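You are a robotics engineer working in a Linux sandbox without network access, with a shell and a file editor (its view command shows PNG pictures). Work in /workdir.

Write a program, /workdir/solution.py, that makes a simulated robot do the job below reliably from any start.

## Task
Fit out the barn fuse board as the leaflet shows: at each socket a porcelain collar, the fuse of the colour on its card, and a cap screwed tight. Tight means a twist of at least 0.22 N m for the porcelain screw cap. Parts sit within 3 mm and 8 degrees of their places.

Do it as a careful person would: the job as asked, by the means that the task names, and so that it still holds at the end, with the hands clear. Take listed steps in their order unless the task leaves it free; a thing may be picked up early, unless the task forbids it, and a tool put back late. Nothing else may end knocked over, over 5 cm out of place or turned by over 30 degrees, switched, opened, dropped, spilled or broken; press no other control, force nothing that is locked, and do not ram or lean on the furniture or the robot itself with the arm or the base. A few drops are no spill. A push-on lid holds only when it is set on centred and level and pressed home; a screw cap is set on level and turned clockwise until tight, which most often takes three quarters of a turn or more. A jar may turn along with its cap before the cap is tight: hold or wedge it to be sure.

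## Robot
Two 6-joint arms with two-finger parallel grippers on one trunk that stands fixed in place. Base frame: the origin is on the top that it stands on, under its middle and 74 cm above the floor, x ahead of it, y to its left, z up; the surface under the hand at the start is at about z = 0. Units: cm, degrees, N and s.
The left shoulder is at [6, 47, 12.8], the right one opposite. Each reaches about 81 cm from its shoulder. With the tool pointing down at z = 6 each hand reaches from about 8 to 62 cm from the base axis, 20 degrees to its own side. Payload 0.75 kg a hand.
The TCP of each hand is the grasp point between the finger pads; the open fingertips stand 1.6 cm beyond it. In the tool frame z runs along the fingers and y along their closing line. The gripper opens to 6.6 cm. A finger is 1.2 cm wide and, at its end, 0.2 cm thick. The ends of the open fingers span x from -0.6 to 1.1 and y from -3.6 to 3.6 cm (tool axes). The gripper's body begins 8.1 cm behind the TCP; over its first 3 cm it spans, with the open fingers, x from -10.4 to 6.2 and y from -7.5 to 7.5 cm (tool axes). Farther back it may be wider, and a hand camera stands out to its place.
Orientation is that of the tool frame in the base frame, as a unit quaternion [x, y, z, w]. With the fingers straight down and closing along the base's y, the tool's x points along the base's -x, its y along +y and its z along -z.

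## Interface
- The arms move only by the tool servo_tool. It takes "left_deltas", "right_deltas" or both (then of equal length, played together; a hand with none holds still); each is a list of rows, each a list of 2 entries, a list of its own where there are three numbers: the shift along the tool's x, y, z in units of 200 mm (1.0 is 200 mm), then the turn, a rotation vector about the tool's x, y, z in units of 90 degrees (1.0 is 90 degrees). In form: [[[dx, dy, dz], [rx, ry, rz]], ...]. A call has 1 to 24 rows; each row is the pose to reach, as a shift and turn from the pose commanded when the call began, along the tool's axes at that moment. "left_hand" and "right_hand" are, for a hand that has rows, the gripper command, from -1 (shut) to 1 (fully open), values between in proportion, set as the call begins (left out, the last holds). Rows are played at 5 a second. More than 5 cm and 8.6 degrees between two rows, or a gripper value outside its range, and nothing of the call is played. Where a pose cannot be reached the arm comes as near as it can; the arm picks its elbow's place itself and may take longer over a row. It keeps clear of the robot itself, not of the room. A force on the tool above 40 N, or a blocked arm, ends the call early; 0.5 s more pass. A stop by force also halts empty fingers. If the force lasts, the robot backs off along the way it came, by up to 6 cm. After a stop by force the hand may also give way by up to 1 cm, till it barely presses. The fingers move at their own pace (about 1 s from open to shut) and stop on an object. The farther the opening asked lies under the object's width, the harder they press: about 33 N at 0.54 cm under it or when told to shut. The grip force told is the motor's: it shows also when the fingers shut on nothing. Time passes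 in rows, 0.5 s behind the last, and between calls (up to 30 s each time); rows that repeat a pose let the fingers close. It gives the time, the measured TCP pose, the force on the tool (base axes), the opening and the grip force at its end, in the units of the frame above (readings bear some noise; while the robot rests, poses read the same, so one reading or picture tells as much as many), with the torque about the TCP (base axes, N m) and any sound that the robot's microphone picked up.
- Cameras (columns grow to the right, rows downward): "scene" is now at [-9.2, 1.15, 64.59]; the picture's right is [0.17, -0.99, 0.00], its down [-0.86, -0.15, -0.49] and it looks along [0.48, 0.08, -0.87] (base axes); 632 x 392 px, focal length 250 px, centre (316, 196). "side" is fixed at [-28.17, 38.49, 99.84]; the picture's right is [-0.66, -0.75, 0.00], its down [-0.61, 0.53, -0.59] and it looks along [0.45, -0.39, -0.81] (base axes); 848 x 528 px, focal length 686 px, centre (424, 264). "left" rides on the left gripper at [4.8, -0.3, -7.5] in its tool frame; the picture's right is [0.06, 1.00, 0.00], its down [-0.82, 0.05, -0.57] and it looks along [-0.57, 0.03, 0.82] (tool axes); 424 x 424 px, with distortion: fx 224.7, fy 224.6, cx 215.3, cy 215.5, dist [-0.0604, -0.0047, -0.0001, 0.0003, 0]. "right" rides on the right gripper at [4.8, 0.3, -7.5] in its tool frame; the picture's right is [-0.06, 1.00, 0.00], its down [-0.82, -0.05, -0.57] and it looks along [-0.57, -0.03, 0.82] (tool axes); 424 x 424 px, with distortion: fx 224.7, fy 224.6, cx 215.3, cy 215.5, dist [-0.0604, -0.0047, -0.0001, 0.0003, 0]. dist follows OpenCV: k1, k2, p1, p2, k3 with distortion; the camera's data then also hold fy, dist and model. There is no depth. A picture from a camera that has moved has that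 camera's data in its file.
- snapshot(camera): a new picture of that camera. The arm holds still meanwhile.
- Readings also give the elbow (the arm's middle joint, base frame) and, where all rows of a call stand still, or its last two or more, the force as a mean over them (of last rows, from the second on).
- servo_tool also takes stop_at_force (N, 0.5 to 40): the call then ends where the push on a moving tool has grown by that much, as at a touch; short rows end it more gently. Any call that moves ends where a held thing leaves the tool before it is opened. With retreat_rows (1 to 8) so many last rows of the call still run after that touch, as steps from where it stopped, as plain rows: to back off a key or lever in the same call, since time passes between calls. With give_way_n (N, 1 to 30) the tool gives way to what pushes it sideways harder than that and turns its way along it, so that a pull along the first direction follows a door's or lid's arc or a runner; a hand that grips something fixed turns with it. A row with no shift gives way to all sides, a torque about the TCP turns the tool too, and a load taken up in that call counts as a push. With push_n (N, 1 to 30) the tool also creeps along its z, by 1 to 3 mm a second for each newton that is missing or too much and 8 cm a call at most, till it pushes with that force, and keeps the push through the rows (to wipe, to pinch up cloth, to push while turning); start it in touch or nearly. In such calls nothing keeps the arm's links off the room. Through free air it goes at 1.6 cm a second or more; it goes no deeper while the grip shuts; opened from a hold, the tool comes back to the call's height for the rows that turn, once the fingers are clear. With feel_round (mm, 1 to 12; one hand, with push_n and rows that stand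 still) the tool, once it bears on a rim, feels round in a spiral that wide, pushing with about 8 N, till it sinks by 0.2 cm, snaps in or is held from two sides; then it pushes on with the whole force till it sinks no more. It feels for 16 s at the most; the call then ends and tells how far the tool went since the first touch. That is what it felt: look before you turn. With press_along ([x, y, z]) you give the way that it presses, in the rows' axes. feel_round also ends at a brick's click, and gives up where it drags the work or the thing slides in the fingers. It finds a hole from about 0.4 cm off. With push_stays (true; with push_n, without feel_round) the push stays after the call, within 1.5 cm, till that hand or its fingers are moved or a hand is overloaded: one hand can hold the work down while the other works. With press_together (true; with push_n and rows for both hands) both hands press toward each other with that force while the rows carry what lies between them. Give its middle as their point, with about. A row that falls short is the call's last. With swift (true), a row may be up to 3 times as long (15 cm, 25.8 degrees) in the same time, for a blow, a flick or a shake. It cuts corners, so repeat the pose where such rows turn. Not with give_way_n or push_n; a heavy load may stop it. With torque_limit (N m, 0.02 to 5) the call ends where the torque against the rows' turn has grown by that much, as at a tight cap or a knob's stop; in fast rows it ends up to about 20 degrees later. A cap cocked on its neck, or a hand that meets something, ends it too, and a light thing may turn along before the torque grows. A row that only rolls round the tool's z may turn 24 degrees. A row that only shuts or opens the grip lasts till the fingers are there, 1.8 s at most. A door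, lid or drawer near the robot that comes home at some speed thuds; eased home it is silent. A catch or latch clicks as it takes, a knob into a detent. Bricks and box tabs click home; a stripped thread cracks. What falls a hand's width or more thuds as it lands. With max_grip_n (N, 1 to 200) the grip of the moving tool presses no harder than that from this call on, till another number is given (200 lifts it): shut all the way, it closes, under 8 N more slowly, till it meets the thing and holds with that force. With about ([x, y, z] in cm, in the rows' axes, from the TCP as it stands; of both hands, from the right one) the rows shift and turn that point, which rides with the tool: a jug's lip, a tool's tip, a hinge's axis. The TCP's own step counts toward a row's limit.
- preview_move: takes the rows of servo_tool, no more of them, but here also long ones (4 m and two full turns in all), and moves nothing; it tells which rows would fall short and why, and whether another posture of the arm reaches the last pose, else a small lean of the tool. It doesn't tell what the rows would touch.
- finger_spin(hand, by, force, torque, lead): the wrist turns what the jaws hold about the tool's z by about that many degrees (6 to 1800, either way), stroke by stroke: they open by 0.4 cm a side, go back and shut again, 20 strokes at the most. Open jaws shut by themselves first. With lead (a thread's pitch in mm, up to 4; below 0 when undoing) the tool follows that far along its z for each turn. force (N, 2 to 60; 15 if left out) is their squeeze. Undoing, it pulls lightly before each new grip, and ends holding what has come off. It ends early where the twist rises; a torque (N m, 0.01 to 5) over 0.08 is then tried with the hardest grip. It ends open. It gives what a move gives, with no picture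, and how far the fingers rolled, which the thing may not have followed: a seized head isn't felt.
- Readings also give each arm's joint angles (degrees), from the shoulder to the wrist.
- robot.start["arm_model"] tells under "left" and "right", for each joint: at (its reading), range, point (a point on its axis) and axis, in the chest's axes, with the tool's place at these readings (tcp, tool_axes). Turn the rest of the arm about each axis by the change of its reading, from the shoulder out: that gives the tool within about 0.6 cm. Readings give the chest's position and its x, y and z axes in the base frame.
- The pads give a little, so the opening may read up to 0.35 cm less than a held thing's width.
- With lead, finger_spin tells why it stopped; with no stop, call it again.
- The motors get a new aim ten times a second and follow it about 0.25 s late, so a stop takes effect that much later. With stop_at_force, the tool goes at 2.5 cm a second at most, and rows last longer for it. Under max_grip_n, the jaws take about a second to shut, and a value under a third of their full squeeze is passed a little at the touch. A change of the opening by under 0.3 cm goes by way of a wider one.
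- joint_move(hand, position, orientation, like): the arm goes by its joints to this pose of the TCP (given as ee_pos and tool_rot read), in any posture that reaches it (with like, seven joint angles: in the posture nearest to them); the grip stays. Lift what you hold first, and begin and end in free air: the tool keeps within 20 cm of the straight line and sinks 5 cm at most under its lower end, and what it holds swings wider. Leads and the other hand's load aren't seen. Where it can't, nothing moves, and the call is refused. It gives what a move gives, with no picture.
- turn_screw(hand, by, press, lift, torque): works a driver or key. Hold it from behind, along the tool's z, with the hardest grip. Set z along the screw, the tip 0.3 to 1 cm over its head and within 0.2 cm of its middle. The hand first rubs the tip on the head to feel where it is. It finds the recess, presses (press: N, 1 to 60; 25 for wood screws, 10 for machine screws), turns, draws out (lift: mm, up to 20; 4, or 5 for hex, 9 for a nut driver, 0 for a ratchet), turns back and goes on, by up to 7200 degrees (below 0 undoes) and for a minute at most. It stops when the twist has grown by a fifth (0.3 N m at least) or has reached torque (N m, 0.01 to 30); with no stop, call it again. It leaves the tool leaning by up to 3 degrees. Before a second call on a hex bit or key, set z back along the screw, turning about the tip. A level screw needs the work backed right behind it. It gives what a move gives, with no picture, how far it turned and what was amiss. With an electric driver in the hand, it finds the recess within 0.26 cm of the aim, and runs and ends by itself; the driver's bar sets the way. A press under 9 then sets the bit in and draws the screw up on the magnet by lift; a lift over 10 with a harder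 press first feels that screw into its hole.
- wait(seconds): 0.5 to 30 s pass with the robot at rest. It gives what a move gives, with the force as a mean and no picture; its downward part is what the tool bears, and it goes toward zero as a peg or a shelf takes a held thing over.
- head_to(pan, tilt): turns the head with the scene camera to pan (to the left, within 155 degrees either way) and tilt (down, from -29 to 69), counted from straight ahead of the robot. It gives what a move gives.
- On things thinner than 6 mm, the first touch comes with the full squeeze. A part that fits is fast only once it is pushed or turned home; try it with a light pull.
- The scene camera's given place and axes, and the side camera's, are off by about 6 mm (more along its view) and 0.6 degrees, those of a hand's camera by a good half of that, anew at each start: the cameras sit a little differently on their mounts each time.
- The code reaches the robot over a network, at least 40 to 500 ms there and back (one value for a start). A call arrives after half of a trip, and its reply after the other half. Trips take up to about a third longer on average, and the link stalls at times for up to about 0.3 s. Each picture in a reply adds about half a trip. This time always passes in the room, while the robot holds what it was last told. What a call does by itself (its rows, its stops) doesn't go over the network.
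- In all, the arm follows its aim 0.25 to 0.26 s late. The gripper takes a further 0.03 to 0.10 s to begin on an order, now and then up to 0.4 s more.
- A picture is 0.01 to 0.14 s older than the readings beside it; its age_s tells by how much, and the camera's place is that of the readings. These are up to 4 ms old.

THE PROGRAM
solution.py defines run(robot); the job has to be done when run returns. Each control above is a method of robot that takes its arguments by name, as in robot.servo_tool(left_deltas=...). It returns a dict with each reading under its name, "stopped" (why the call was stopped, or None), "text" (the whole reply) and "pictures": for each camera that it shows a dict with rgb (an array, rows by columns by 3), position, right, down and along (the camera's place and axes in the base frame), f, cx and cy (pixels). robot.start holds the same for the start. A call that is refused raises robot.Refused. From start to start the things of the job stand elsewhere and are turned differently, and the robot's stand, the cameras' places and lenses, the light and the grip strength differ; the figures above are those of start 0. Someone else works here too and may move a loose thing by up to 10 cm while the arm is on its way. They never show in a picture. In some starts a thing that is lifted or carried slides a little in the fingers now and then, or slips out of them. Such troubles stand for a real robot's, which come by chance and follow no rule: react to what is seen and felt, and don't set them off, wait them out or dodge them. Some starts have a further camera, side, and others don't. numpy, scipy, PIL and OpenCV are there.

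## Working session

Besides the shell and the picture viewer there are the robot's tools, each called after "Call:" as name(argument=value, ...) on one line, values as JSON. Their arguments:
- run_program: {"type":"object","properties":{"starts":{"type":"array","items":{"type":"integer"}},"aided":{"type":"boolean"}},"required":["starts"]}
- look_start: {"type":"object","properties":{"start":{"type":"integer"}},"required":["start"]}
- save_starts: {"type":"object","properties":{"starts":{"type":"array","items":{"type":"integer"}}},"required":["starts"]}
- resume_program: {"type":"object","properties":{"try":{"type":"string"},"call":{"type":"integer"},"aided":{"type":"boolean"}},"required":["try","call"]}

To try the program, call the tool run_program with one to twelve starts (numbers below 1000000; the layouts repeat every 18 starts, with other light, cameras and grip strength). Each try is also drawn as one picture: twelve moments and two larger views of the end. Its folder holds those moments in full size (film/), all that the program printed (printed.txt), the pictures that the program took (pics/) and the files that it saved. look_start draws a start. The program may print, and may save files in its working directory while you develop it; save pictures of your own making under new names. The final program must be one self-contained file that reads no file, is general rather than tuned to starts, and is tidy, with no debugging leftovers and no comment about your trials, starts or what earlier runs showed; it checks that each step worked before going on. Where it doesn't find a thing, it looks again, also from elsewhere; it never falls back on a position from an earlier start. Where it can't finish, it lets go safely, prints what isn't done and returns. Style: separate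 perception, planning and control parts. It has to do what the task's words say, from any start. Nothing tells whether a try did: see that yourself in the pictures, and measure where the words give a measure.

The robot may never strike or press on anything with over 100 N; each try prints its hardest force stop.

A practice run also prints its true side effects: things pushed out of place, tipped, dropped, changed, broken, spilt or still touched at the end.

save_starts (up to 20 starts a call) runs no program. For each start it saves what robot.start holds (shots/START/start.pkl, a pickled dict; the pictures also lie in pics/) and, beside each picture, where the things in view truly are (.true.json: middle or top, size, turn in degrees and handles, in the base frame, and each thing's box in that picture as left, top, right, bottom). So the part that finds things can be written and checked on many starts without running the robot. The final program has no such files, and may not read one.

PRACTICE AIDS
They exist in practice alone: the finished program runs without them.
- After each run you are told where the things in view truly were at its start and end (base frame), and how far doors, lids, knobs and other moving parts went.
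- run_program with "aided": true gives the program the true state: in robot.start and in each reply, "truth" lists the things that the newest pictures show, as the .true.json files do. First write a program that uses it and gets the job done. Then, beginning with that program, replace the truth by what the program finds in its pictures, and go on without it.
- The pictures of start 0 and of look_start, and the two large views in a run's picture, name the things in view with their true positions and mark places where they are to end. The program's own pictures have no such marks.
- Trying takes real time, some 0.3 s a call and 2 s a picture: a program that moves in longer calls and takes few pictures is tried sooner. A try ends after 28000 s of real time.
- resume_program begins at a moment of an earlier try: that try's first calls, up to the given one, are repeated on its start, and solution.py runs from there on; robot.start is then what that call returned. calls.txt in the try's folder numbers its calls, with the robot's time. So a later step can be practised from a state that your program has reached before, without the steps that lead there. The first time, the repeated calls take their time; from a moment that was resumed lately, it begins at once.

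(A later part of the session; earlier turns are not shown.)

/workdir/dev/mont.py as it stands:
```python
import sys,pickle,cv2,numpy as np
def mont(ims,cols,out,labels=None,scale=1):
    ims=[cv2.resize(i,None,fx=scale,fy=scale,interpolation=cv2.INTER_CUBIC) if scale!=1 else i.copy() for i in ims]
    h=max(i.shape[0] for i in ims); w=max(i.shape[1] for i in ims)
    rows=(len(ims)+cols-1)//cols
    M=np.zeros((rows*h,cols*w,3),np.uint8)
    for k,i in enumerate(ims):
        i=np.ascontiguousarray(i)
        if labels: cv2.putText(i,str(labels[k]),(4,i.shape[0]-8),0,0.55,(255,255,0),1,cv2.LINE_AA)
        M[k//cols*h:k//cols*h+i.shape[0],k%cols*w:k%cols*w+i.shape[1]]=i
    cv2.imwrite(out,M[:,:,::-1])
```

Call:
run_program(starts=[4,6,13,16], aided=true)

```text
start 4: the program ran to its end; ended at 16 s after 24 calls; force stops 0; side effects: none; picture: runs/007_start4/film.png
truly, at the start (base frame, cm): porcelain collar middle [18.8, 31.7, 0.6], turned 132.0 degrees; green fuse cartridge middle [2.2, -20.9, 2.5], turned -3.0 degrees; porcelain collar middle [25.4, 43.2, 0.6], turned 129.0 degrees; blue fuse cartridge middle [31.9, -0.4, 2.5], turned -76.0 degrees; porcelain collar middle [30.5, 23.5, 0.6], turned 98.0 degrees; red fuse cartridge middle [-1.7, 19.6, 2.5], turned 136.0 degrees; porcelain collar middle [28.3, 32.7, 0.6], turned -70.0 degrees; yellow fuse cartridge middle [41.0, 30.1, 2.5], turned 119.0 degrees; porcelain screw cap middle [12.4, -13.7, 1.7], turned -115.0 degrees; porcelain screw cap middle [7.7, -27.3, 1.7], turned 3.0 degrees; porcelain screw cap middle [20.1, -19.4, 1.7], turned 68.0 degrees; porcelain screw cap middle [31.0, -27.0, 1.7], turned 15.0 degrees; fuse board leaflet middle [48.4, 1.0, 13.3], turned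 -97.0 degrees; fuse block middle [11.5, 13.0, 1.1], turned -90.0 degrees
truly, at the end (base frame, cm): porcelain collar middle [18.8, 31.7, 0.6], turned 132.0 degrees; green fuse cartridge middle [2.2, -20.9, 2.5], turned -3.0 degrees; porcelain collar middle [25.4, 43.2, 0.6], turned 129.0 degrees; blue fuse cartridge middle [31.9, -0.4, 2.5], turned -76.0 degrees; porcelain collar middle [30.5, 23.5, 0.6], turned 98.0 degrees; red fuse cartridge middle [-1.7, 19.6, 2.5], turned 136.0 degrees; porcelain collar middle [28.3, 32.7, 0.6], turned -70.0 degrees; yellow fuse cartridge middle [41.0, 30.1, 2.5], turned 119.0 degrees; porcelain screw cap middle [12.4, -13.7, 1.7], turned -115.0 degrees; porcelain screw cap middle [7.7, -27.3, 1.7], turned 3.0 degrees; porcelain screw cap middle [20.1, -19.4, 1.7], turned 68.0 degrees; porcelain screw cap middle [31.0, -27.0, 1.7], turned 15.0 degrees; fuse block middle [11.5, 13.0, 1.1], turned -90.0 degrees
['stopped', 'text', 'clock', 'left_ee_pos', 'left_tool_rot', 'left_contact_force', 'left_ft_torque', 'left_opening', 'left_grip_force', 'left_joint angles', 'left_elbow', 'right_ee_pos', 'right_tool_rot', 'right_contact_force', 'right_ft_torque', 'right_opening', 'right_grip_force', 'right_joint angles', 'right_elbow', 'chest position', 'chest axes', 'head pan, tilt', 'truth', 'pictures'] []

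start 6: the program ran to its end; ended at 17 s after 10 calls; force stops 0; side effects: none; picture: runs/007_start6/film.png
truly, at the start (base frame, cm): porcelain collar middle [39.6, 17.2, 0.6], turned 123.0 degrees; green fuse cartridge middle [54.7, 7.7, 2.5], turned -101.0 degrees; porcelain collar middle [36.4, 24.8, 0.6], turned 84.0 degrees; blue fuse cartridge middle [28.0, 28.0, 2.5], turned 35.0 degrees; porcelain collar middle [52.9, 18.3, 0.6], turned -135.0 degrees; red fuse cartridge middle [24.2, -6.5, 2.5], turned -25.0 degrees; porcelain collar middle [40.4, 32.5, 0.6], turned -155.0 degrees; yellow fuse cartridge middle [50.5, -10.9, 2.5], turned 53.0 degrees; porcelain screw cap middle [21.8, -34.4, 1.7], turned 91.0 degrees; porcelain screw cap middle [37.7, -33.8, 1.7], turned 177.0 degrees; porcelain screw cap middle [29.5, -23.8, 1.7], turned 65.0 degrees; porcelain screw cap middle [28.2, -32.1, 1.7], turned -159.0 degrees; fuse block middle [26.5, 8.0, 1.1], turned -90.0 degrees; fuse board leaflet middle [69.5, -11.8, 13.3], turned -96.0 degrees
truly, at the end (base frame, cm): porcelain collar middle [39.6, 17.2, 0.6], turned 123.0 degrees; green fuse cartridge middle [54.7, 7.7, 2.5], turned -101.0 degrees; porcelain collar middle [36.4, 24.8, 0.6], turned 84.0 degrees; blue fuse cartridge middle [28.0, 28.0, 2.5], turned 35.0 degrees; porcelain collar middle [52.9, 18.3, 0.6], turned -135.0 degrees; red fuse cartridge middle [24.2, -6.5, 2.5], turned -25.0 degrees; porcelain collar middle [40.4, 32.5, 0.6], turned -155.0 degrees; yellow fuse cartridge middle [50.5, -10.9, 2.5], turned 53.0 degrees; porcelain screw cap middle [21.8, -34.4, 1.7], turned 91.0 degrees; porcelain screw cap middle [37.7, -33.8, 1.7], turned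 177.0 degrees; porcelain screw cap middle [29.5, -23.8, 1.7], turned 65.0 degrees; porcelain screw cap middle [28.2, -32.1, 1.7], turned -159.0 degrees
['stopped', 'text', 'clock', 'left_ee_pos', 'left_tool_rot', 'left_contact_force', 'left_ft_torque', 'left_opening', 'left_grip_force', 'left_joint angles', 'left_elbow', 'right_ee_pos', 'right_tool_rot', 'right_contact_force', 'right_ft_torque', 'right_opening', 'right_grip_force', 'right_joint angles', 'right_elbow', 'chest position', 'chest axes', 'head pan, tilt', 'truth', 'pictures'] []

start 13: the program ran to its end; ended at 9 s after 10 calls; force stops 0; side effects: none; picture: runs/007_start13/film.png
truly, at the start (base frame, cm): porcelain collar middle [35.0, 30.1, 0.6], turned 101.0 degrees; green fuse cartridge middle [-0.8, 10.8, 2.5], turned -105.0 degrees; porcelain collar middle [30.8, 38.4, 0.6], turned 37.0 degrees; blue fuse cartridge middle [19.3, 39.5, 2.5], turned 134.0 degrees; porcelain collar middle [41.1, 11.3, 0.6], turned 119.0 degrees; red fuse cartridge middle [19.5, -21.2, 2.5], turned -108.0 degrees; porcelain collar middle [46.1, 27.9, 0.6], turned -110.0 degrees; yellow fuse cartridge middle [6.6, 14.6, 2.5], turned -35.0 degrees; porcelain screw cap middle [8.5, -17.9, 1.7], turned -13.0 degrees; porcelain screw cap middle [13.0, -26.0, 1.7], turned -118.0 degrees; porcelain screw cap middle [27.5, -25.7, 1.7], turned 130.0 degrees; porcelain screw cap middle [35.9, -33.3, 1.7], turned 157.0 degrees; fuse block middle [16.5, 18.0, 1.1], turned -90.0 degrees
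truly, at the end (base frame, cm): porcelain collar middle [35.0, 30.1, 0.6], turned 101.0 degrees; green fuse cartridge middle [-0.8, 10.8, 2.5], turned -105.0 degrees; porcelain collar middle [30.8, 38.4, 0.6], turned 37.0 degrees; blue fuse cartridge middle [19.3, 39.5, 2.5], turned 134.0 degrees; porcelain collar middle [41.1, 11.3, 0.6], turned 119.0 degrees; red fuse cartridge middle [19.5, -21.2, 2.5], turned -108.0 degrees; porcelain collar middle [46.1, 27.9, 0.6], turned -110.0 degrees; yellow fuse cartridge middle [6.6, 14.6, 2.5], turned -35.0 degrees; porcelain screw cap middle [8.5, -17.9, 1.7], turned -13.0 degrees; porcelain screw cap middle [13.0, -26.0, 1.7], turned -118.0 degrees; porcelain screw cap middle [27.5, -25.7, 1.7], turned 130.0 degrees; porcelain screw cap middle [35.9, -33.3, 1.7], turned 157.0 degrees; fuse block middle [16.5, 18.0, 1.1], turned -90.0 degrees
['stopped', 'text', 'clock', 'left_ee_pos', 'left_tool_rot', 'left_contact_force', 'left_ft_torque', 'left_opening', 'left_grip_force', 'left_joint angles', 'left_elbow', 'right_ee_pos', 'right_tool_rot', 'right_contact_force', 'right_ft_torque', 'right_opening', 'right_grip_force', 'right_joint angles', 'right_elbow', 'chest position', 'chest axes', 'head pan, tilt', 'truth', 'pictures'] []

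start 16: the program ran to its end; ended at 13 s after 10 calls; force stops 0; side effects: none; picture: runs/007_start16/film.png
truly, at the start (base frame, cm): porcelain collar middle [39.8, 22.1, 0.6], turned -6.0 degrees; green fuse cartridge middle [50.2, 1.7, 2.5], turned 81.0 degrees; porcelain collar middle [41.0, 30.5, 0.6], turned 90.0 degrees; blue fuse cartridge middle [29.2, 29.4, 2.5], turned -81.0 degrees; porcelain collar middle [49.0, 21.1, 0.6], turned 27.0 degrees; red fuse cartridge middle [22.9, -4.3, 2.5], turned 79.0 degrees; porcelain collar middle [51.2, 31.5, 0.6], turned -50.0 degrees; yellow fuse cartridge middle [16.3, 4.7, 2.5], turned 115.0 degrees; porcelain screw cap middle [24.5, -23.5, 1.7], turned -130.0 degrees; porcelain screw cap middle [19.3, -31.0, 1.7], turned 30.0 degrees; porcelain screw cap middle [35.4, -23.3, 1.7], turned 145.0 degrees; porcelain screw cap middle [37.9, -35.8, 1.7], turned 180.0 degrees; fuse block middle [26.5, 13.0, 1.1], turned -90.0 degrees
truly, at the end (base frame, cm): porcelain collar middle [39.8, 22.1, 0.6], turned -6.0 degrees; green fuse cartridge middle [50.2, 1.7, 2.5], turned 81.0 degrees; porcelain collar middle [41.0, 30.5, 0.6], turned 90.0 degrees; blue fuse cartridge middle [29.2, 29.4, 2.5], turned -81.0 degrees; porcelain collar middle [49.0, 21.1, 0.6], turned 27.0 degrees; red fuse cartridge middle [22.9, -4.3, 2.5], turned 79.0 degrees; porcelain collar middle [51.2, 31.5, 0.6], turned -50.0 degrees; yellow fuse cartridge middle [16.3, 4.7, 2.5], turned 115.0 degrees; porcelain screw cap middle [24.5, -23.5, 1.7], turned -130.0 degrees; porcelain screw cap middle [19.3, -31.0, 1.7], turned 30.0 degrees; porcelain screw cap middle [35.4, -23.3, 1.7], turned 145.0 degrees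; porcelain screw cap middle [37.9, -35.8, 1.7], turned 180.0 degrees; fuse block middle [26.5, 13.0, 1.1], turned -90.0 degrees
['stopped', 'text', 'clock', 'left_ee_pos', 'left_tool_rot', 'left_contact_force', 'left_ft_torque', 'left_opening', 'left_grip_force', 'left_joint angles', 'left_elbow', 'right_ee_pos', 'right_tool_rot', 'right_contact_force', 'right_ft_torque', 'right_opening', 'right_grip_force', 'right_joint angles', 'right_elbow', 'chest position', 'chest axes', 'head pan, tilt', 'truth', 'pictures'] []
```

```bash
cd /workdir; cut -c1-520 runs/007_start4/prev.txt; cat > /tmp/a.py <<'E'
import sys; sys.path.insert(0,'/workdir/dev')
from vis import *
from mont import mont
ims=[]
for st,ks in ((4,(0,1)),(13,(1,3))):
    s,P=pickle.load(open(f'runs/007_start{st}/scene.pkl','rb'))
    for k in ks: ims.append(P[k]['rgb']);print(P[k]['position'],P[k]['along'],P[k]['f'])
mont(ims,2,'v/a.png',scale=1.3)
E
python /tmp/a.py
```

```text
reach z8: left hand would fall short: row 20, 21, 22 (row 20: the arm is stretched; short by 0.3 cm and 0.0 degrees; no clear posture reaches the last pose from here; it does with the tool turned by [0.0, -15.0, 0.0] degrees about the base axes)
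reach z8 p30: left hand would fall short: row 19, 20, 21, 22 (row 19: the arm is stretched; short by 0.4 cm and 0.0 degrees; no clear posture reaches the last pose from here; it does with the tool turned by [0.0, -30.0, 0.0] degrees about the base axes)
mast z4 yaw0: left hand would fall short: row 16, 17, 18, 19, 20, 21, 22 (row 16: the arm would meet the robot's body; short by 1.1 cm and 0.0 degrees; no clear posture reaches the last pose from here)
mast z4 yaw-90: left hand would fall short: row 12, 13, 14, 15, 16, 17, 18, 19, 20, 21, 22 (row 12: the arm would meet the robot's body; short by 0.4 cm and 0.0 degrees; no clear posture reaches the last pose from here)
mast z4 yaw-135: left hand would fall short: row 17, 18, 19, 20, 21, 22 (row 17: the arm would meet the robot's body; short by 1.0 cm and 0.0 degrees; no clear posture reaches the last pose from here)
mastx z4: left hand would fall short: row 17, 18, 19, 20, 21, 22 (row 17: the arm would meet the robot's body; short by 0.7 cm and 0.0 degrees; no clear posture reaches the last pose from here)
mast z14 yaw0: left hand would fall short: row 18, 19, 20, 21, 22 (row 18: the arm would meet the robot's body; short by 0.9 cm and 0.0 degrees; no clear posture reaches the last pose from here)
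mast z14 yaw-90: left hand would fall short: row 21, 22 (row 21: the arm would meet the robot's body; short by 1.0 cm and 0.0 degrees; no clear posture reaches the last pose from here; it does with the tool turned by [-30.0, 0.0, 0.0] degrees about the base axes)
mast z14 yaw-135: left hand would fall short: row 14, 15, 16, 17, 18, 19, 20, 21, 22 (row 14: the arm would meet the robot's body; short by 0.4 cm and 0.0 degrees; no clear posture reaches the last pose from here; it does with the tool turned by [11.0, 11.0, 0.0] degrees about the base axes)
mastx z14: left hand would fall short: row 20, 21, 22 (row 20: the arm would meet the robot's body; short by 0.6 cm and 0.0 degrees; no clear posture reaches the last pose from here; it does with the tool turned by [-11.0, 11.0, 0.0] degrees about the base axes)
base: left hand would fall short: row 19, 20, 21, 22 (row 19: the arm would meet the robot's body; short by 1.2 cm and 0.0 degrees; no clear posture reaches the last pose from here)
base90: left hand would fall short: row 15, 16, 17, 18, 19, 20, 21, 22 (row 15: the arm would meet the robot's body; short by 0.7 cm and 0.0 degrees; no clear posture reaches the last pose from here)
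basey: left hand would fall short: row 18, 19, 20, 21, 22 (row 18: the arm would meet the robot's body; short by 0.4 cm and 0.0 degrees; no clear posture reaches the last pose from here)
low: every row is in reach
[-9.29  0.02 64.42] [ 0.47   0.001 -0.883] 274.6
[-10.18  -0.    63.69] [ 0.364 -0.    -0.931] 274.6
[-10.19   0.01  63.68] [ 0.363  0.    -0.932] 303.9
[-9.32 -2.69 64.91] [ 0.492 -0.199 -0.847] 303.9
```

View /workdir/v/a.png

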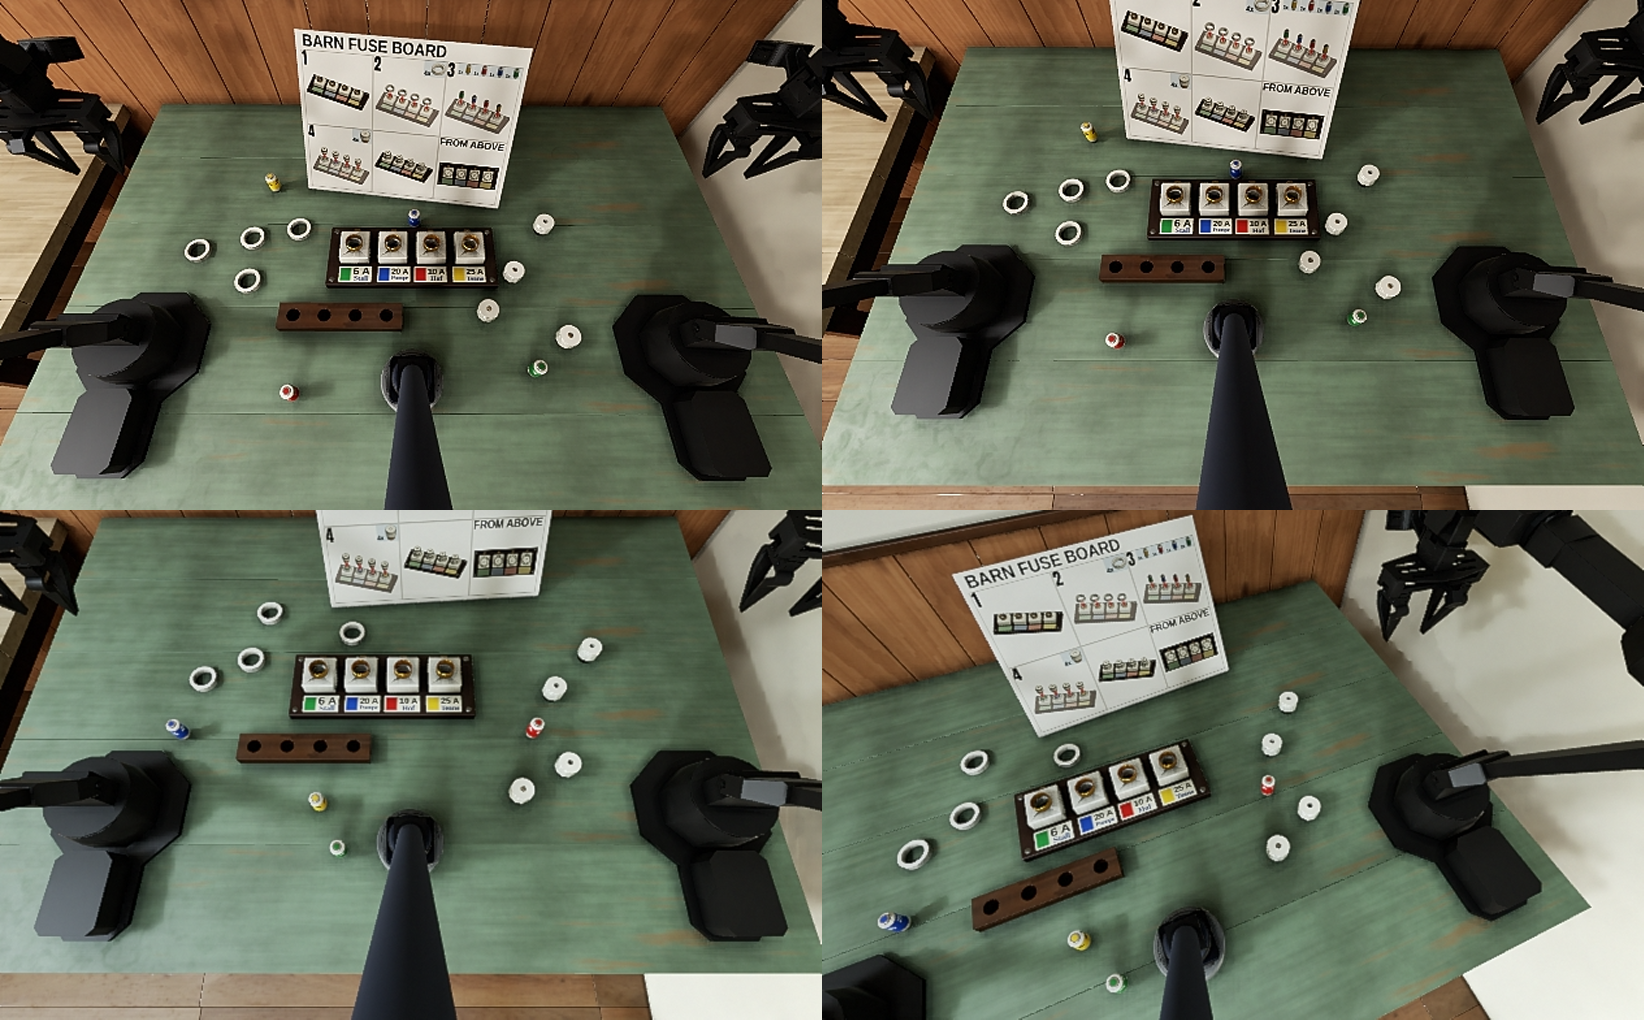

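```bash
mkdir -p /workdir/src; cd /workdir/src; cat > a_geometry.py <<'E'
"""Fit out the barn fuse board: a collar, a fuse and a tight cap at each socket.

Lengths are in cm and angles in radians. Poses are 4 x 4 matrices, in the base
frame unless said otherwise. The file has these parts: geometry, the robot's and
the things' shapes, perception, calibration, planning, control and the job.
"""
import itertools
from collections import namedtuple

import cv2
import numpy as np
from scipy.spatial.transform import Rotation

DEG = np.pi / 180
UP = np.array([0.0, 0.0, 1.0])


class Setback(Exception):
    """A step did not work out; it may be tried again."""


# ------------------------------------------------------------------ geometry

def rot(vector):
    return cv2.Rodrigues(np.asarray(vector, float))[0]


def rot_y(angle):
    c, s = np.cos(angle), np.sin(angle)
    return np.array([[c, 0, s], [0, 1, 0], [-s, 0, c]])


def rot_z(angle):
    c, s = np.cos(angle), np.sin(angle)
    return np.array([[c, -s, 0], [s, c, 0], [0, 0, 1]])


def rot_vector(matrix):
    return Rotation.from_matrix(matrix).as_rotvec()


def pose(position=(0, 0, 0), turn=np.eye(3)):
    place = np.eye(4)
    place[:3, :3], place[:3, 3] = turn, position
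    return place


def inverse(place):
    return pose(-place[:3, :3].T @ place[:3, 3], place[:3, :3].T)


def carry(place, points):
    return np.asarray(points) @ place[:3, :3].T + place[:3, 3]


def shifted(place, offset):
    return pose(place[:3, 3] + offset, place[:3, :3])


def nudged(place, step, pivot):
    """The pose turned by step[3:] about the pivot and shifted by step[:3]."""
    turn = rot(step[3:])
    return pose(pivot + turn @ (place[:3, 3] - pivot) + step[:3], turn @ place[:3, :3])


def step_between(start, end, pivot):
    """The step that nudges start into end."""
    motion = end @ inverse(start)
    return np.r_[carry(motion, pivot) - pivot, rot_vector(motion[:3, :3])]


def unit(vectors):
    vectors = np.asarray(vectors, float)
    return vectors / (np.linalg.norm(vectors, axis=-1, keepdims=True) + 1e-12)


def angle_between(a, b):
    return np.arctan2(np.linalg.norm(np.cross(a, b)), np.dot(a, b))


def turn_onto(a, b):
    """The smallest rotation that takes direction a to direction b."""
    return rot(unit(np.cross(a, b)) * angle_between(a, b))


def wrapped(angle):
    return (angle + np.pi) % (2 * np.pi) - np.pi


def span(reach, step):
    count = int(round(reach / step))
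    return np.arange(-count, count + 1) * step


def grid(*axes):
    return np.stack(np.meshgrid(*axes, indexing="ij"), -1).reshape(-1, len(axes)).astype(float)


def outside_by(excess):
    return np.linalg.norm(np.maximum(excess, 0), axis=-1) + np.minimum(excess.max(-1), 0)


class Box:
    def __init__(self, place, low, high):
        self.half = (np.array(high) - low) / 2
        self.place = place @ pose((np.array(high) + low) / 2)
        self.back = inverse(self.place)

    def distance(self, points):
        return outside_by(np.abs(carry(self.back, points)) - self.half)


class Drum:
    """A cylinder, or a tube, along the z axis of its pose."""

    def __init__(self, place, radius, bottom, top, bore=-1e3):
        self.radius, self.bore, self.half = radius, bore, (top - bottom) / 2
        self.place = place @ pose((0, 0, (top + bottom) / 2))
        self.back = inverse(self.place)

    def distance(self, points):
        local = carry(self.back, points)
        out = np.hypot(local[..., 0], local[..., 1])
        radial = np.maximum(out - self.radius, self.bore - out)
        return outside_by(np.stack([radial, np.abs(local[..., 2]) - self.half], -1))


def distance_to(solids, points):
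    nearest = np.full(np.shape(points)[:-1], 1e3)
    for solid in solids:
        nearest = np.minimum(nearest, solid.distance(points))
    return nearest
E
cat > b_shapes.py <<'E'


# --------------------------------------------------------- the robot's shape

SIDES = ("left", "right")
SHOULDER = {"left": np.array([6, 47, 12.8]), "right": np.array([6, -47, 12.8])}
JOINT_SIGNS = {"left": np.array([-1, 1, 1, -1, 1, -1]), "right": np.ones(6)}
UPPER_ARM, FOREARM, HAND = np.array([5.955, 0, 30.0]), 30.0, 19.98
JOINT_LOW = np.array([-172, -100, 17, -171, 8, -171]) * DEG
JOINT_HIGH = np.array([172, 68, 172, 171, 122, 171]) * DEG
FULL_OPENING = 6.6

Chain = namedtuple("Chain", "tool elbow wrist axes")


def chain(side, q):
    """Forward kinematics: tool pose, elbow, wrist and the six joint axes."""
    waist = rot_z(q[0])
    fore = waist @ rot_y(q[1] + q[2])
    rolled = fore @ rot_z(q[3])
    tool = rolled @ rot_y(q[4]) @ rot_z(q[5])
    elbow = SHOULDER[side] + waist @ rot_y(q[1]) @ UPPER_ARM
    wrist = elbow + FOREARM * fore[:, 2]
    axes = np.array([UP, waist[:, 1], waist[:, 1], fore[:, 2], rolled[:, 1], tool[:, 2]])
    return Chain(pose(wrist + HAND * tool[:, 2], tool), elbow, wrist, axes)


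def joints_for(side, tool):
    """Inverse kinematics, elbow up; None where the arm cannot stretch that far."""
    reach = tool[:3, 3] - HAND * tool[:3, 2] - SHOULDER[side]
    upper, length = np.linalg.norm(UPPER_ARM), np.linalg.norm(reach)
    cosine = (length ** 2 - upper ** 2 - FOREARM ** 2) / (2 * upper * FOREARM)
    if abs(cosine) >= 1:
        return None
    bend, offset = np.arccos(cosine), np.arctan2(UPPER_ARM[0], UPPER_ARM[2])
    waist = np.arctan2(reach[1], reach[0])
    shoulder = (np.arccos(reach[2] / length) - offset
                - np.arctan2(FOREARM * np.sin(bend), upper + FOREARM * cosine))
    hand = (rot_z(waist) @ rot_y(shoulder + bend + offset)).T @ tool[:3, :3]
    return np.array([waist, shoulder, bend + offset, np.arctan2(hand[1, 2], hand[0, 2]),
                     np.arccos(np.clip(hand[2, 2], -1, 1)), np.arctan2(hand[2, 1], -hand[2, 0])])


def pointing_down(heading=0.0, pitch=0.0):
    """Tool orientation: the camera looks towards heading, the fingers lean that way by pitch."""
    return rot_z(heading) @ rot_y(np.pi - pitch)


def hand_balls(opening):
    """Balls (x, y, z, radius) in the tool frame that cover the hand."""
    finger = [(x, 0.15, 1.3, 0.3) for x in (-0.2, 0.3, 0.8)]
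    finger += [(x, 0.3, 0.6, 0.5) for x in (-0.1, 0.7)]
    finger += [(0.2, 0.6, -0.5, 1.0), (0.1, 1.1, -2.2, 1.6), (0, 1.6, -4.4, 2.3), (0, 1.8, -6.5, 2.5)]
    balls = [(x, sign * (opening / 2 + y), z, r) for x, y, z, r in finger for sign in (1, -1)]
    balls += [(x, y, -9.6, 1.5) for x in (-4, 0, 4.7) for y in (-6, -3, 0, 3, 6)]
    balls += [(-7.6, y, z, 3.0) for y in (-1.5, 1.5) for z in (-11, -15)]
    balls += [(4.8, 0, -8.3, 1.8), (0, 0, -13, 5.0), (0, 0, -18, 4.5)]
    return np.array(balls)


def robot_solids():
    """The camera mast and the two arm stands."""
    solids = [Drum(pose(), 5.2, 0, 9), Drum(pose((0, 0, 4), rot_y(-14 * DEG)), 3.0, 0, 70)]
    for side in SIDES:
        stand = pose(SHOULDER[side] * [1, 1, 0])
        solids += [Drum(stand, 11, 0, 2), Drum(stand, 6.5, 0, 16), Box(stand, (-22, -6, 0), (0, 6, 7))]
    return solids


# -------------------------------------------------------- the things' shapes

# Parts are round about their z axis and stand on their origin.
RADIUS = {"collar": 2.35, "fuse": 1.1, "cap": 1.75}
HEIGHT = {"collar": 1.1, "fuse": 5.0, "cap": 3.5}
COLLAR_BORE = 1.67
HUES = {"green": 135, "blue": 222, "red": 0, "yellow": 48}

# The board's origin lies on the bench under the middle of its row of sockets; the cards are on its -x side.
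SOCKET_Y = (1.5 - np.arange(4)) * 7.38
CARD_X, CARD_Y, CARD_HALF = -5.18, (10.865, 3.49, -3.49, -10.865), (1.61, 3.11)
PATCH_Y, PATCH_HALF = 1.86, (1.337, 0.985)
BASE_X, BASE_HALF_Y = (-2.985, 2.9), 2.73
PLATE_TOP, BASE_TOP, NECK_TOP = 1.7, 4.015, 5.23
NECK_RADIUS, NECK_BORE = 1.585, 1.467

LEAFLET_WIDTH, LEAFLET_LENGTH, LEAFLET_LEAN = 42.0, 28.2, 20 * DEG
BLOCK_HALF, BLOCK_TOP = (2.4, 11.2), 2.2


class Part:
    def __init__(self, kind, place, colour=None):
        self.kind, self.place, self.colour = kind, place, colour

    def __str__(self):
        return f"{self.colour} {self.kind}" if self.colour else self.kind

    @property
    def middle(self):
        return carry(self.place, UP * HEIGHT[self.kind] / 2)

    def solid(self):
        bore = {"bore": COLLAR_BORE} if self.kind == "collar" else {}
        return Drum(self.place, RADIUS[self.kind], 0, HEIGHT[self.kind], **bore)


def board_solids(board):
    solids = [Box(board, (-7.8, -16.3, 0), (5.0, 16.3, PLATE_TOP))]
    for y in SOCKET_Y:
        socket = board @ pose((0, y, 0))
        solids.append(Box(socket, (BASE_X[0], -BASE_HALF_Y, 0), (BASE_X[1], BASE_HALF_Y, BASE_TOP)))
        solids.append(Drum(socket, NECK_RADIUS, BASE_TOP, NECK_TOP, NECK_BORE))
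    return solids


def leaflet_solid(foot):
    """The leaflet leans back from the middle of its front edge."""
    return Box(foot @ pose(turn=rot_y(LEAFLET_LEAN)), (0, -LEAFLET_WIDTH / 2, 0),
               (18, LEAFLET_WIDTH / 2, LEAFLET_LENGTH))


def block_solid(place):
    return Box(place, (-BLOCK_HALF[0], -BLOCK_HALF[1], 0), (*BLOCK_HALF, BLOCK_TOP))
E
cat > c_perception.py <<'E'


# ---------------------------------------------------- perception: edge models

# An edge model holds points, their tangents, and the step that the picture (red, green, blue, chroma)
# takes to the right of each tangent. Outlines run anticlockwise, so that step is the one outward.
Edges = namedtuple("Edges", "points tangents steps")
BRIGHTER = np.array([0.58, 0.58, 0.58, 0])
PALER = np.array([0, 0, 0, -1.0])
OFF_BRASS = np.array([0.15, 0.45, 0.88, 0])
ONTO_BRASS = np.array([0.81, 0.56, 0.15, 0])
GREENER = np.array([0, 1.0, 0, 0])

# Arcs of a part: which half of the circle shows (near, far or all of it), height, radius, step outward.
PART_ARCS = {
    "collar": [("far", 1.1, 2.35, -BRIGHTER), ("near", 0.02, 2.31, -BRIGHTER),
               ("near", 1.05, 1.707, BRIGHTER), ("far", 0.86, 1.67, BRIGHTER)],
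    "fuse": [("near", 4.43, 1.1, -PALER), ("near", 1.39, 1.1, PALER), ("all", 5.0, 0.424, PALER),
             ("near", 0.755, 1.08, -BRIGHTER), ("far", 4.52, 1.06, -BRIGHTER)],
    "cap": [("far", 3.43, 1.75, -BRIGHTER), ("near", 1.41, 1.76, -BRIGHTER), ("all", 3.5, 0.466, BRIGHTER)],
}
# Flanks of a part: from height, to height, radius, step outward.
PART_FLANKS = {"collar": (0.2, 0.9, 2.35, -BRIGHTER), "fuse": (1.6, 4.2, 1.1, PALER), "cap": (1.6, 3.2, 1.76, -BRIGHTER)}


def joined(pieces):
    return Edges(*(np.concatenate(column) for column in zip(*pieces)))


def line(start, end, count, step, inset=0.12):
    start, end = np.array(start, float), np.array(end, float)
    along = np.linspace(inset, 1 - inset, count)[:, None]
    return Edges(start + (end - start) * along, np.tile(unit(end - start), (count, 1)), np.tile(step, (count, 1)))


def arc(centre, radius, angles, step):
    outward = np.stack([np.cos(angles), np.sin(angles), 0 * angles], 1)
    return Edges(centre + radius * outward, np.cross(UP, outward), np.tile(step, (len(angles), 1)))


def rectangle(x0, x1, y0, y1, z, spacing, step):
    """The four sides, whose outward directions are -y, +x, +y and -x."""
    corners = np.array([(x0, y0, z), (x1, y0, z), (x1, y1, z), (x0, y1, z)])
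    return [line(a, b, max(3, int(np.linalg.norm(b - a) / spacing)), step)
            for a, b in zip(corners, np.roll(corners, -1, 0))]


def visible_angles(half, eye, radius):
    """Angles round a circle about the z axis: its near or far half as seen from the eye, or all."""
    towards = np.arctan2(eye[1], eye[0])
    near = np.arccos(min(1, radius / max(np.hypot(eye[0], eye[1]), 1e-6)))
    if half == "near":
        return towards + np.linspace(-0.88, 0.88, int(13 * near)) * near
    if half == "far":
        return towards + np.pi + np.linspace(-0.95, 0.95, 24) * (np.pi - near)
    if half == "flanks":
        return towards + np.array([near, -near] if near else [])
    return np.arange(16) * np.pi / 8


def part_edges(kind, eye):
    pieces = [arc(UP * z, radius, visible_angles(half, eye, radius), step * np.sign(eye[2] - z))
              for half, z, radius, step in PART_ARCS[kind]]
    low, high, radius, step = PART_FLANKS[kind]
    count = int(2 + (high - low) * 4 * np.sin(angle_between(eye - UP * high, UP)))
    for angle, (z0, z1) in zip(visible_angles("flanks", eye, radius), ((low, high), (high, low))):
        x, y = radius * np.cos(angle), radius * np.sin(angle)
        pieces.append(line((x, y, z0), (x, y, z1), count, step, 0))
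    return joined(pieces)


def board_edges(eye, bare=range(4), spacing=0.45):
    """Cards and socket bases, and the brass necks of the sockets that are still bare."""
    pieces = []
    for socket, (y, card) in enumerate(zip(SOCKET_Y, CARD_Y)):
        for middle, half, step in ((card, CARD_HALF, -BRIGHTER), (card + PATCH_Y, PATCH_HALF, PALER)):
            pieces += rectangle(CARD_X - half[0], CARD_X + half[0], middle - half[1], middle + half[1],
                                PLATE_TOP, spacing, step)
        for side in rectangle(*BASE_X, y - BASE_HALF_Y, y + BASE_HALF_Y, BASE_TOP, spacing, -BRIGHTER):
            if np.cross(side.tangents[0], UP) @ (eye - side.points[0]) < -0.5:
                pieces.append(side)
        if socket in bare:
            for half, z, radius, step in (("far", NECK_TOP, NECK_RADIUS, OFF_BRASS),
                                          ("near", BASE_TOP, NECK_RADIUS, OFF_BRASS),
                                          ("near", NECK_TOP, NECK_BORE, ONTO_BRASS)):
                pieces.append(arc((0, y, z), radius, visible_angles(half, eye - (0, y, 0), radius + 0.5), step))
    return joined(pieces)


def leaflet_edges():
    slope, half = rot_y(LEAFLET_LEAN) @ UP * LEAFLET_LENGTH * 0.7, np.array([0, LEAFLET_WIDTH / 2, 0])
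    return joined([line(half, -half, 24, -BRIGHTER, 0.03), line(-half, slope - half, 12, -BRIGHTER, 0.03),
                   line(slope + half, half, 12, -BRIGHTER, 0.03)])


def block_edges():
    return joined(rectangle(-BLOCK_HALF[0], BLOCK_HALF[0], -BLOCK_HALF[1], BLOCK_HALF[1], BLOCK_TOP * 0.6, 0.9, GREENER))


# One finger's outline as its hand's camera sees it, in the tool frame with the gripper shut.
FINGER_OUTLINE = [((-0.162, -0.009, 1.519), (-2.507, 0.647, -5), 24, 0.06),
                  ((0.845, -0.009, 1.522), (-0.162, -0.009, 1.519), 5, 0.25),
                  ((1.623, 1.988, -2.5), (0.845, 0.111, 1.522), 20, 0.06)]


def finger_edges(opening):
    pieces, out, mirror = [], np.array([0, opening / 2, 0]), np.array([1, -1, 1])
    for start, end, count, inset in FINGER_OUTLINE:
        pieces.append(line(start + out, end + out, count, BRIGHTER, inset))
        pieces.append(line((end + out) * mirror, (start + out) * mirror, count, BRIGHTER, inset))
    return joined(pieces)


# ------------------------------------------------ perception: fitting to pictures

Fit = namedtuple("Fit", "place support count information")


def camera_pose(picture):
    axes = np.stack([picture["right"], picture["down"], picture["along"]], 1)
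    left, _, right = np.linalg.svd(axes)
    return pose(picture["position"], left @ right)


class View:
    """A picture and the pose of the camera that took it."""

    def __init__(self, picture, place):
        rgb = picture["rgb"].astype(np.float32)
        self.image = np.dstack([rgb, rgb.max(2) - rgb.min(2)])
        self.focal = np.array([picture["f"], picture.get("fy", picture["f"])])
        self.centre = np.array([picture["cx"], picture["cy"]]) - 0.5
        self.distortion = np.array(picture.get("dist", np.zeros(5)))
        self.place = place
        self.clear = np.zeros(rgb.shape[:2], np.uint8)
        self.clear[4:-4, 4:-4] = 1

    @property
    def eye(self):
        return self.place[:3, 3]

    def project(self, points):
        local = (points - self.eye) @ self.place[:3, :3]
        flat = np.clip(local[..., :2] / np.maximum(local[..., 2:], 1e-3), -4, 4)
        squared = np.minimum((flat ** 2).sum(-1, keepdims=True), 3.0)
        k1, k2 = self.distortion[:2]
        return flat * (1 + k1 * squared + k2 * squared ** 2) * self.focal + self.centre

    def cells(self, pixels):
        height, width = self.clear.shape
        rounded = np.rint(pixels).astype(int)
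        return np.clip(rounded[..., 1], 0, height - 1), np.clip(rounded[..., 0], 0, width - 1)

    def shows(self, points):
        return self.clear[self.cells(self.project(points))] > 0

    def mask_out(self, points, margin=3):
        """Ignore the part of the picture that these points span."""
        hull = cv2.convexHull(np.rint(self.project(points)).astype(np.int32))
        cv2.fillConvexPoly(self.clear, hull, 0)
        cv2.polylines(self.clear, [hull], True, 0, 2 * margin)

    def hidden(self, points, solids):
        """Which points lie behind one of the solids."""
        rays = points[:, None] + unit(self.eye - points)[:, None] * (0.3 * 1.16 ** np.arange(24))[:, None]
        before = np.linalg.norm(rays - points[:, None], axis=2) < np.linalg.norm(self.eye - points, axis=1)[:, None]
        return ((distance_to(solids, rays) < -0.03) & before).any(1)

    def sample(self, pixels):
        flat = pixels.reshape(-1, pixels.shape[-2], 2).astype(np.float32)
        values = cv2.remap(self.image, flat[..., 0], flat[..., 1], cv2.INTER_LINEAR, borderMode=cv2.BORDER_REPLICATE)
        return values.reshape(*pixels.shape[:-1], 4)

    def outline(self, points, tangents):
        """Pixels of edge points, and the edges' normals there."""
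        pixels = self.project(points)
        along = unit(self.project(points + 0.01 * tangents) - pixels)
        return pixels, np.stack([-along[..., 1], along[..., 0]], -1)

    def colour_at(self, points):
        """The name of the colour that most of these points show, or None."""
        rgb = self.sample(self.project(points)[None])[..., :3] / 255
        hue, saturation, _ = cv2.cvtColor(np.ascontiguousarray(rgb), cv2.COLOR_RGB2HSV)[0].T
        votes = {name: np.sum((np.abs(wrapped((hue - value) * DEG)) < 26 * DEG) * (saturation > 0.35) * saturation ** 2)
                 for name, value in HUES.items()}
        best = max(votes, key=votes.get)
        return best if votes[best] > 0.05 * len(points) else None


def sweep(view, edges, places, blur):
    """How well, from -1 to 1, the picture agrees with the edge model at each of many poses."""
    smooth = cv2.GaussianBlur(view.image, (0, 0), blur)
    slopes = np.stack(np.gradient(smooth, axis=(0, 1))[::-1], 2) * blur
    scores = []
    for chunk in np.array_split(places, 1 + len(places) * len(edges.points) // 100000):
        turns = chunk[:, :3, :3].transpose(0, 2, 1)
        pixels, normals = view.outline(edges.points @ turns + chunk[:, None, :3, 3], edges.tangents @ turns)
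        cells = view.cells(pixels)
        slope = np.einsum("knac,nc,kna->kn", slopes[cells], edges.steps, normals)
        seen = view.clear[cells]
        scores.append((seen * slope / (np.abs(slope) + 10)).sum(1) / np.maximum(seen.sum(1), 0.5 * seen.shape[1]))
    return np.concatenate(scores)


def nearest_edges(view, pixels, normals, steps, reach):
    """Offset along each normal of the strongest nearby edge, and its strength."""
    offsets = np.arange(-reach - 1.5, reach + 1.51, 0.5)
    probes = pixels[:, None] + offsets[:, None] * normals[:, None]
    sideways = (normals[:, ::-1] * [1, -1])[:, None]
    profile = np.einsum("nkc,nc->nk", sum(view.sample(probes + k * sideways) for k in (-1, 0, 1)) / 3, steps)
    slope = profile[:, 2:] - profile[:, :-2]
    before, here, after, offsets = slope[:, :-2], slope[:, 1:-1], slope[:, 2:], offsets[2:-2]
    peaks = np.where((here >= after) & (here > before), here, 0)
    best = np.arange(len(pixels)), (peaks * np.exp(-0.5 * (offsets / reach) ** 2)).argmax(1)
    bend = np.minimum(before[best] - 2 * here[best] + after[best], -1e-6)
    return offsets[best[1]] + np.clip(0.25 * (before[best] - after[best]) / bend, -0.5, 0.5), peaks[best]


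def fit_edges(view, edges_for, start, pivot, doubt, expected=None, solids=(), reaches=(5, 3, 2, 2)):
    """Refine a pose so that its edge model lies on the picture's edges.

    The pose is drawn towards the expected one; doubt is the covariance of the step about the pivot.
    """
    expected = start if expected is None else expected
    place, prior = start, np.linalg.inv(doubt)
    for reach in reaches:
        edges = edges_for(carry(inverse(place), view.eye))
        points = carry(place, edges.points)
        seen = view.shows(points)
        seen[seen] = ~view.hidden(points[seen], solids)
        if seen.sum() < 12:
            return Fit(place, 0.0, 0, np.zeros((6, 6)))
        pixels, normals = view.outline(points[seen], edges.tangents[seen] @ place[:3, :3].T)
        offsets, strength = nearest_edges(view, pixels, normals, edges.steps[seen], reach)
        targets = pixels + offsets[:, None] * normals
        for _ in range(3):
            points = carry(place, edges.points[seen])
            pixels = view.project(points)
            miss = ((targets - pixels) * normals).sum(1)
            slide = np.stack([((view.project(points + 1e-3 * axis) - pixels) * normals).sum(1) * 1e3
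                              for axis in np.eye(3)], 1)
            jacobian = np.hstack([slide, np.cross(points - pivot, slide)])
            weights = np.clip(strength / 8 - 0.5, 0, 1) / (1 + (3 * miss / reach) ** 2) * min(1, 40 / len(miss)) / 0.25
            information = jacobian.T @ (weights[:, None] * jacobian)
            pull = jacobian.T @ (weights * miss) + prior @ step_between(place, expected, pivot)
            place = nudged(place, np.linalg.solve(information + prior, pull), pivot)
    good = (np.abs(miss) < 1.2) & (strength > 7)
    return Fit(place, good.mean(), int(good.sum()), information)


def doubt_of(shift, turn, axes=np.eye(3)):
    """Covariance of a step, from standard deviations along and about the given axes."""
    frame = np.kron(np.eye(2), axes)
    return frame @ np.diag(np.r_[np.ones(3) * shift, np.ones(3) * turn] ** 2) @ frame.T


def poses_on_bench(spots):
    """Upright poses for rows of x, y and heading."""
    places = np.tile(np.eye(4), (len(spots), 1, 1))
    places[:, :3, :3] = Rotation.from_rotvec(spots[:, 2:] * UP).as_matrix()
    places[:, :2, 3] = spots[:, :2]
    return places


def best_on_bench(view, edges, middle, reach, step, blur):
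    """The best of a grid of upright poses about middle (x, y, heading), and its score."""
    spots = middle + grid(*(span(r, s) for r, s in zip(reach, step)))
    scores = sweep(view, edges, poses_on_bench(spots), blur)
    return spots[scores.argmax()], scores.max()


def find_fixture(view, edges, middle, reach):
    """Pose and score of a large thing on the bench, searched coarsely and then finely."""
    spot, _ = best_on_bench(view, edges, middle, reach, (0.8, 0.8, 4 * DEG), 2.0)
    spot, score = best_on_bench(view, edges, spot, (1, 1, 4 * DEG), (0.2, 0.2, DEG), 1.0)
    return poses_on_bench(spot[None])[0], score


def card_colours(view, board):
    patch = grid(span(0.6, 0.3), span(0.4, 0.4), [0])
    return [view.colour_at(carry(board, patch + (CARD_X, y + PATCH_Y, PLATE_TOP))) for y in CARD_Y]


def fuse_colour(view, place):
    eye = carry(inverse(place), view.eye)
    facing = np.arctan2(eye[1], eye[0]) + span(0.6, 0.3)
    points = [arc(UP * z, RADIUS["fuse"], facing, PALER).points for z in (2.0, 2.7, 3.4)]
    points.append(grid(span(0.15, 0.15), span(0.15, 0.15), [HEIGHT["fuse"]]))
    return view.colour_at(carry(place, np.concatenate(points)))


def standing_parts(view, kind, spots, solids, blur, most):
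    """The best fits of an upright part near the given spots (x, y), as (score, fit), best first."""
    towards = view.eye[:2] - spots
    places = poses_on_bench(np.c_[spots, np.arctan2(towards[:, 1], towards[:, 0])])
    eye = np.array([max(np.median(np.linalg.norm(towards, axis=1)), 5), 0, view.eye[2]])
    scores, found = sweep(view, part_edges(kind, eye), places, blur), []
    while len(found) < most and scores.max(initial=0) > 0.25:
        start = places[scores.argmax()]
        fit = fit_edges(view, lambda eye: part_edges(kind, eye), start, start[:3, 3],
                        doubt_of((1, 1, 0.12), 0.4 * DEG), solids=solids, reaches=(2 * blur + 1, 2, 2))
        found.append((scores.max() * fit.support, fit))
        scores[np.linalg.norm(spots - start[:2, 3], axis=1) < 2.0] = 0
    return sorted(found, key=lambda entry: -entry[0])
E
cat > /workdir/dev/build.py <<'E'
import glob
def build(path='/workdir/dev/prog.py'):
    open(path,'w').write(''.join(open(f).read() for f in sorted(glob.glob('/workdir/src/*.py'))))
if __name__=='__main__': build()
E
cat > /workdir/dev/t_scene.py <<'E'
import sys,pickle,json,time; sys.path.insert(0,'/workdir/dev')
import build; build.build()
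from prog import *
from mont import mont
np.set_printoptions(precision=2,suppress=True,linewidth=200)
ims=[]
def dots(im,v,P,c=(255,0,255),S=2):
    for u in v.project(P): cv2.circle(im,tuple(((u+.5)*S*8-4).astype(int)),7,c,-1,cv2.LINE_AA,3)
for st in (4,6,13,16):
    s,P=pickle.load(open(f'/workdir/runs/007_start{st}/scene.pkl','rb'));p=P[0];v=View(p,camera_pose(p));t=time.time()
    mid=np.array([35,0,0.]);E=board_edges(v.eye-mid,(),1.3)
    B,sc=find_fixture(v,E,mid,(20,16,24*DEG));L,sl=find_fixture(v,leaflet_edges(),np.array([52,0,0.]),(20,24,28*DEG));K,sk=find_fixture(v,block_edges(),np.r_[B[:2,3]+(-13,10),0],(8,20,24*DEG))
    print(st,len(E.points),B[:2,3],round(sc,2),L[:2,3],np.degrees(np.arctan2(L[1,0],L[0,0])).round(),round(sl,2),K[:2,3],round(sk,2),card_colours(v,B),round(time.time()-t,1))
    im=cv2.resize(p['rgb'],None,fx=2,fy=2,interpolation=cv2.INTER_CUBIC)
    dots(im,v,carry(B,E.points));dots(im,v,carry(L,leaflet_edges().points));dots(im,v,carry(K,block_edges().points))
    spots=grid(np.arange(-12,68,.35),span(58,.35));S=board_solids(B)+[leaflet_solid(L),block_solid(K)]+robot_solids()
    spots=spots[distance_to(S,np.c_[spots,np.ones(len(spots))])>0.5]
    for kind in RADIUS:
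        t=time.time();F=standing_parts(v,kind,spots,S,1.0,8)
        print(' ',kind,round(time.time()-t,1),[(round(float(a),2),*f.place[:2,3].round().astype(int).tolist(),(fuse_colour(v,f.place) or '-')[0] if kind=='fuse' else '') for a,f in F])
    ims.append(im[:620,150:1100])
mont(ims,2,'/workdir/v/a.png')
E
python /workdir/dev/t_scene.py
```

```text
4 136 [25.  0.] 0.79 [39.4  2. ] -7.0 0.84 [11.2 11.4] 0.37 ['green', 'blue', 'red', 'yellow'] 2.1
  collar 1.5 [(0.84, 31, 24, ''), (0.8, 19, 32, ''), (0.79, 26, 44, ''), (0.78, 29, 33, ''), (0.31, 64, -21, ''), (0.3, 66, -18, ''), (0.23, 68, -4, ''), (0.22, 63, -24, '')]
  fuse 1.9 [(0.6, 42, 30, 'y'), (0.37, 2, -21, 'g'), (0.36, 32, -1, 'b'), (0.26, -2, 20, 'r'), (0.1, 31, -27, '-'), (0.09, 20, -19, '-'), (0.09, 37, -17, '-'), (0.08, 7, -28, '-')]
  cap 1.2 [(0.89, 20, -20, ''), (0.89, 7, -28, ''), (0.89, 31, -27, ''), (0.87, 12, -14, ''), (0.41, 54, 24, ''), (0.34, 57, -23, ''), (0.33, 55, -22, ''), (0.3, 25, 43, '')]
6 136 [38.6 -4.4] 0.77 [ 57.8 -10.4] -7.0 0.68 [25.2  8.2] 0.41 ['green', 'blue', 'red', 'yellow'] 2.1
  collar 1.6 [(0.78, 39, 32, ''), (0.75, 51, 18, ''), (0.74, 35, 25, ''), (0.7, 38, 17, ''), (0.16, 54, 7, ''), (0.14, 51, -8, ''), (0.12, 54, 10, ''), (0.11, 16, 57, '')]
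  fuse 1.6 [(0.57, 49, -10, 'y'), (0.52, 23, -6, 'r'), (0.29, 53, 8, 'g'), (0.11, 36, -32, '-'), (0.1, 26, -31, '-'), (0.09, 20, -33, '-'), (0.09, 59, 6, '-'), (0.09, 28, -23, '-')]
  cap 1.1 [(0.89, 36, -33, ''), (0.88, 28, -23, ''), (0.88, 20, -33, ''), (0.87, 27, -31, ''), (0.38, 37, 17, ''), (0.37, 49, 18, ''), (0.33, 37, 32, ''), (0.33, 34, 24, '')]
13 136 [30.8  5.2] 0.8 [50.8 -5. ] 5.0 0.86 [21.8 -0.2] 0.38 ['green', 'blue', 'red', 'yellow'] 1.9
  collar 1.6 [(0.79, 36, 31, ''), (0.74, 47, 28, ''), (0.71, 32, 39, ''), (0.7, 42, 12, ''), (0.25, 63, -27, ''), (0.18, 69, -28, ''), (0.11, 18, 9, ''), (0.1, 45, 32, '')]
  fuse 1.7 [(0.56, 20, -21, 'r'), (0.49, 7, 15, 'y'), (0.36, 20, 40, 'b'), (0.19, 0, 11, 'g'), (0.09, 31, 38, '-'), (0.08, 37, -33, '-'), (0.07, 28, -26, '-'), (0.05, 46, 28, '-')]
  cap 1.1 [(0.88, 37, -34, ''), (0.87, 28, -26, ''), (0.87, 14, -26, ''), (0.87, 9, -18, ''), (0.31, 34, 30, ''), (0.29, 41, 11, ''), (0.29, 45, 28, ''), (0.28, 31, 38, '')]
16 136 [40.2  0.2] 0.79 [60.8  7. ] 4.0 0.76 [25.8 12.8] 0.4 ['green', 'blue', 'red', 'yellow'] 2.0
  collar 1.3 [(0.76, 40, 22, ''), (0.76, 51, 31, ''), (0.74, 49, 21, ''), (0.73, 41, 30, ''), (0.13, 51, 27, ''), (0.12, 36, 21, ''), (0.12, 45, 31, ''), (0.09, -10, -38, '')]
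  fuse 1.6 [(0.52, 17, 5, 'y'), (0.4, 23, -4, 'r'), (0.21, 50, 2, 'g'), (0.12, 38, -35, '-'), (0.11, 35, -23, '-'), (0.1, 61, -3, '-'), (0.1, 24, -23, '-'), (0.1, 19, -31, '-')]
  cap 1.1 [(0.89, 20, -30, ''), (0.89, 25, -23, ''), (0.89, 35, -23, ''), (0.88, 38, -35, ''), (0.34, 47, 21, ''), (0.3, 38, 22, ''), (0.29, 39, 30, ''), (0.23, 62, -12, '')]
```

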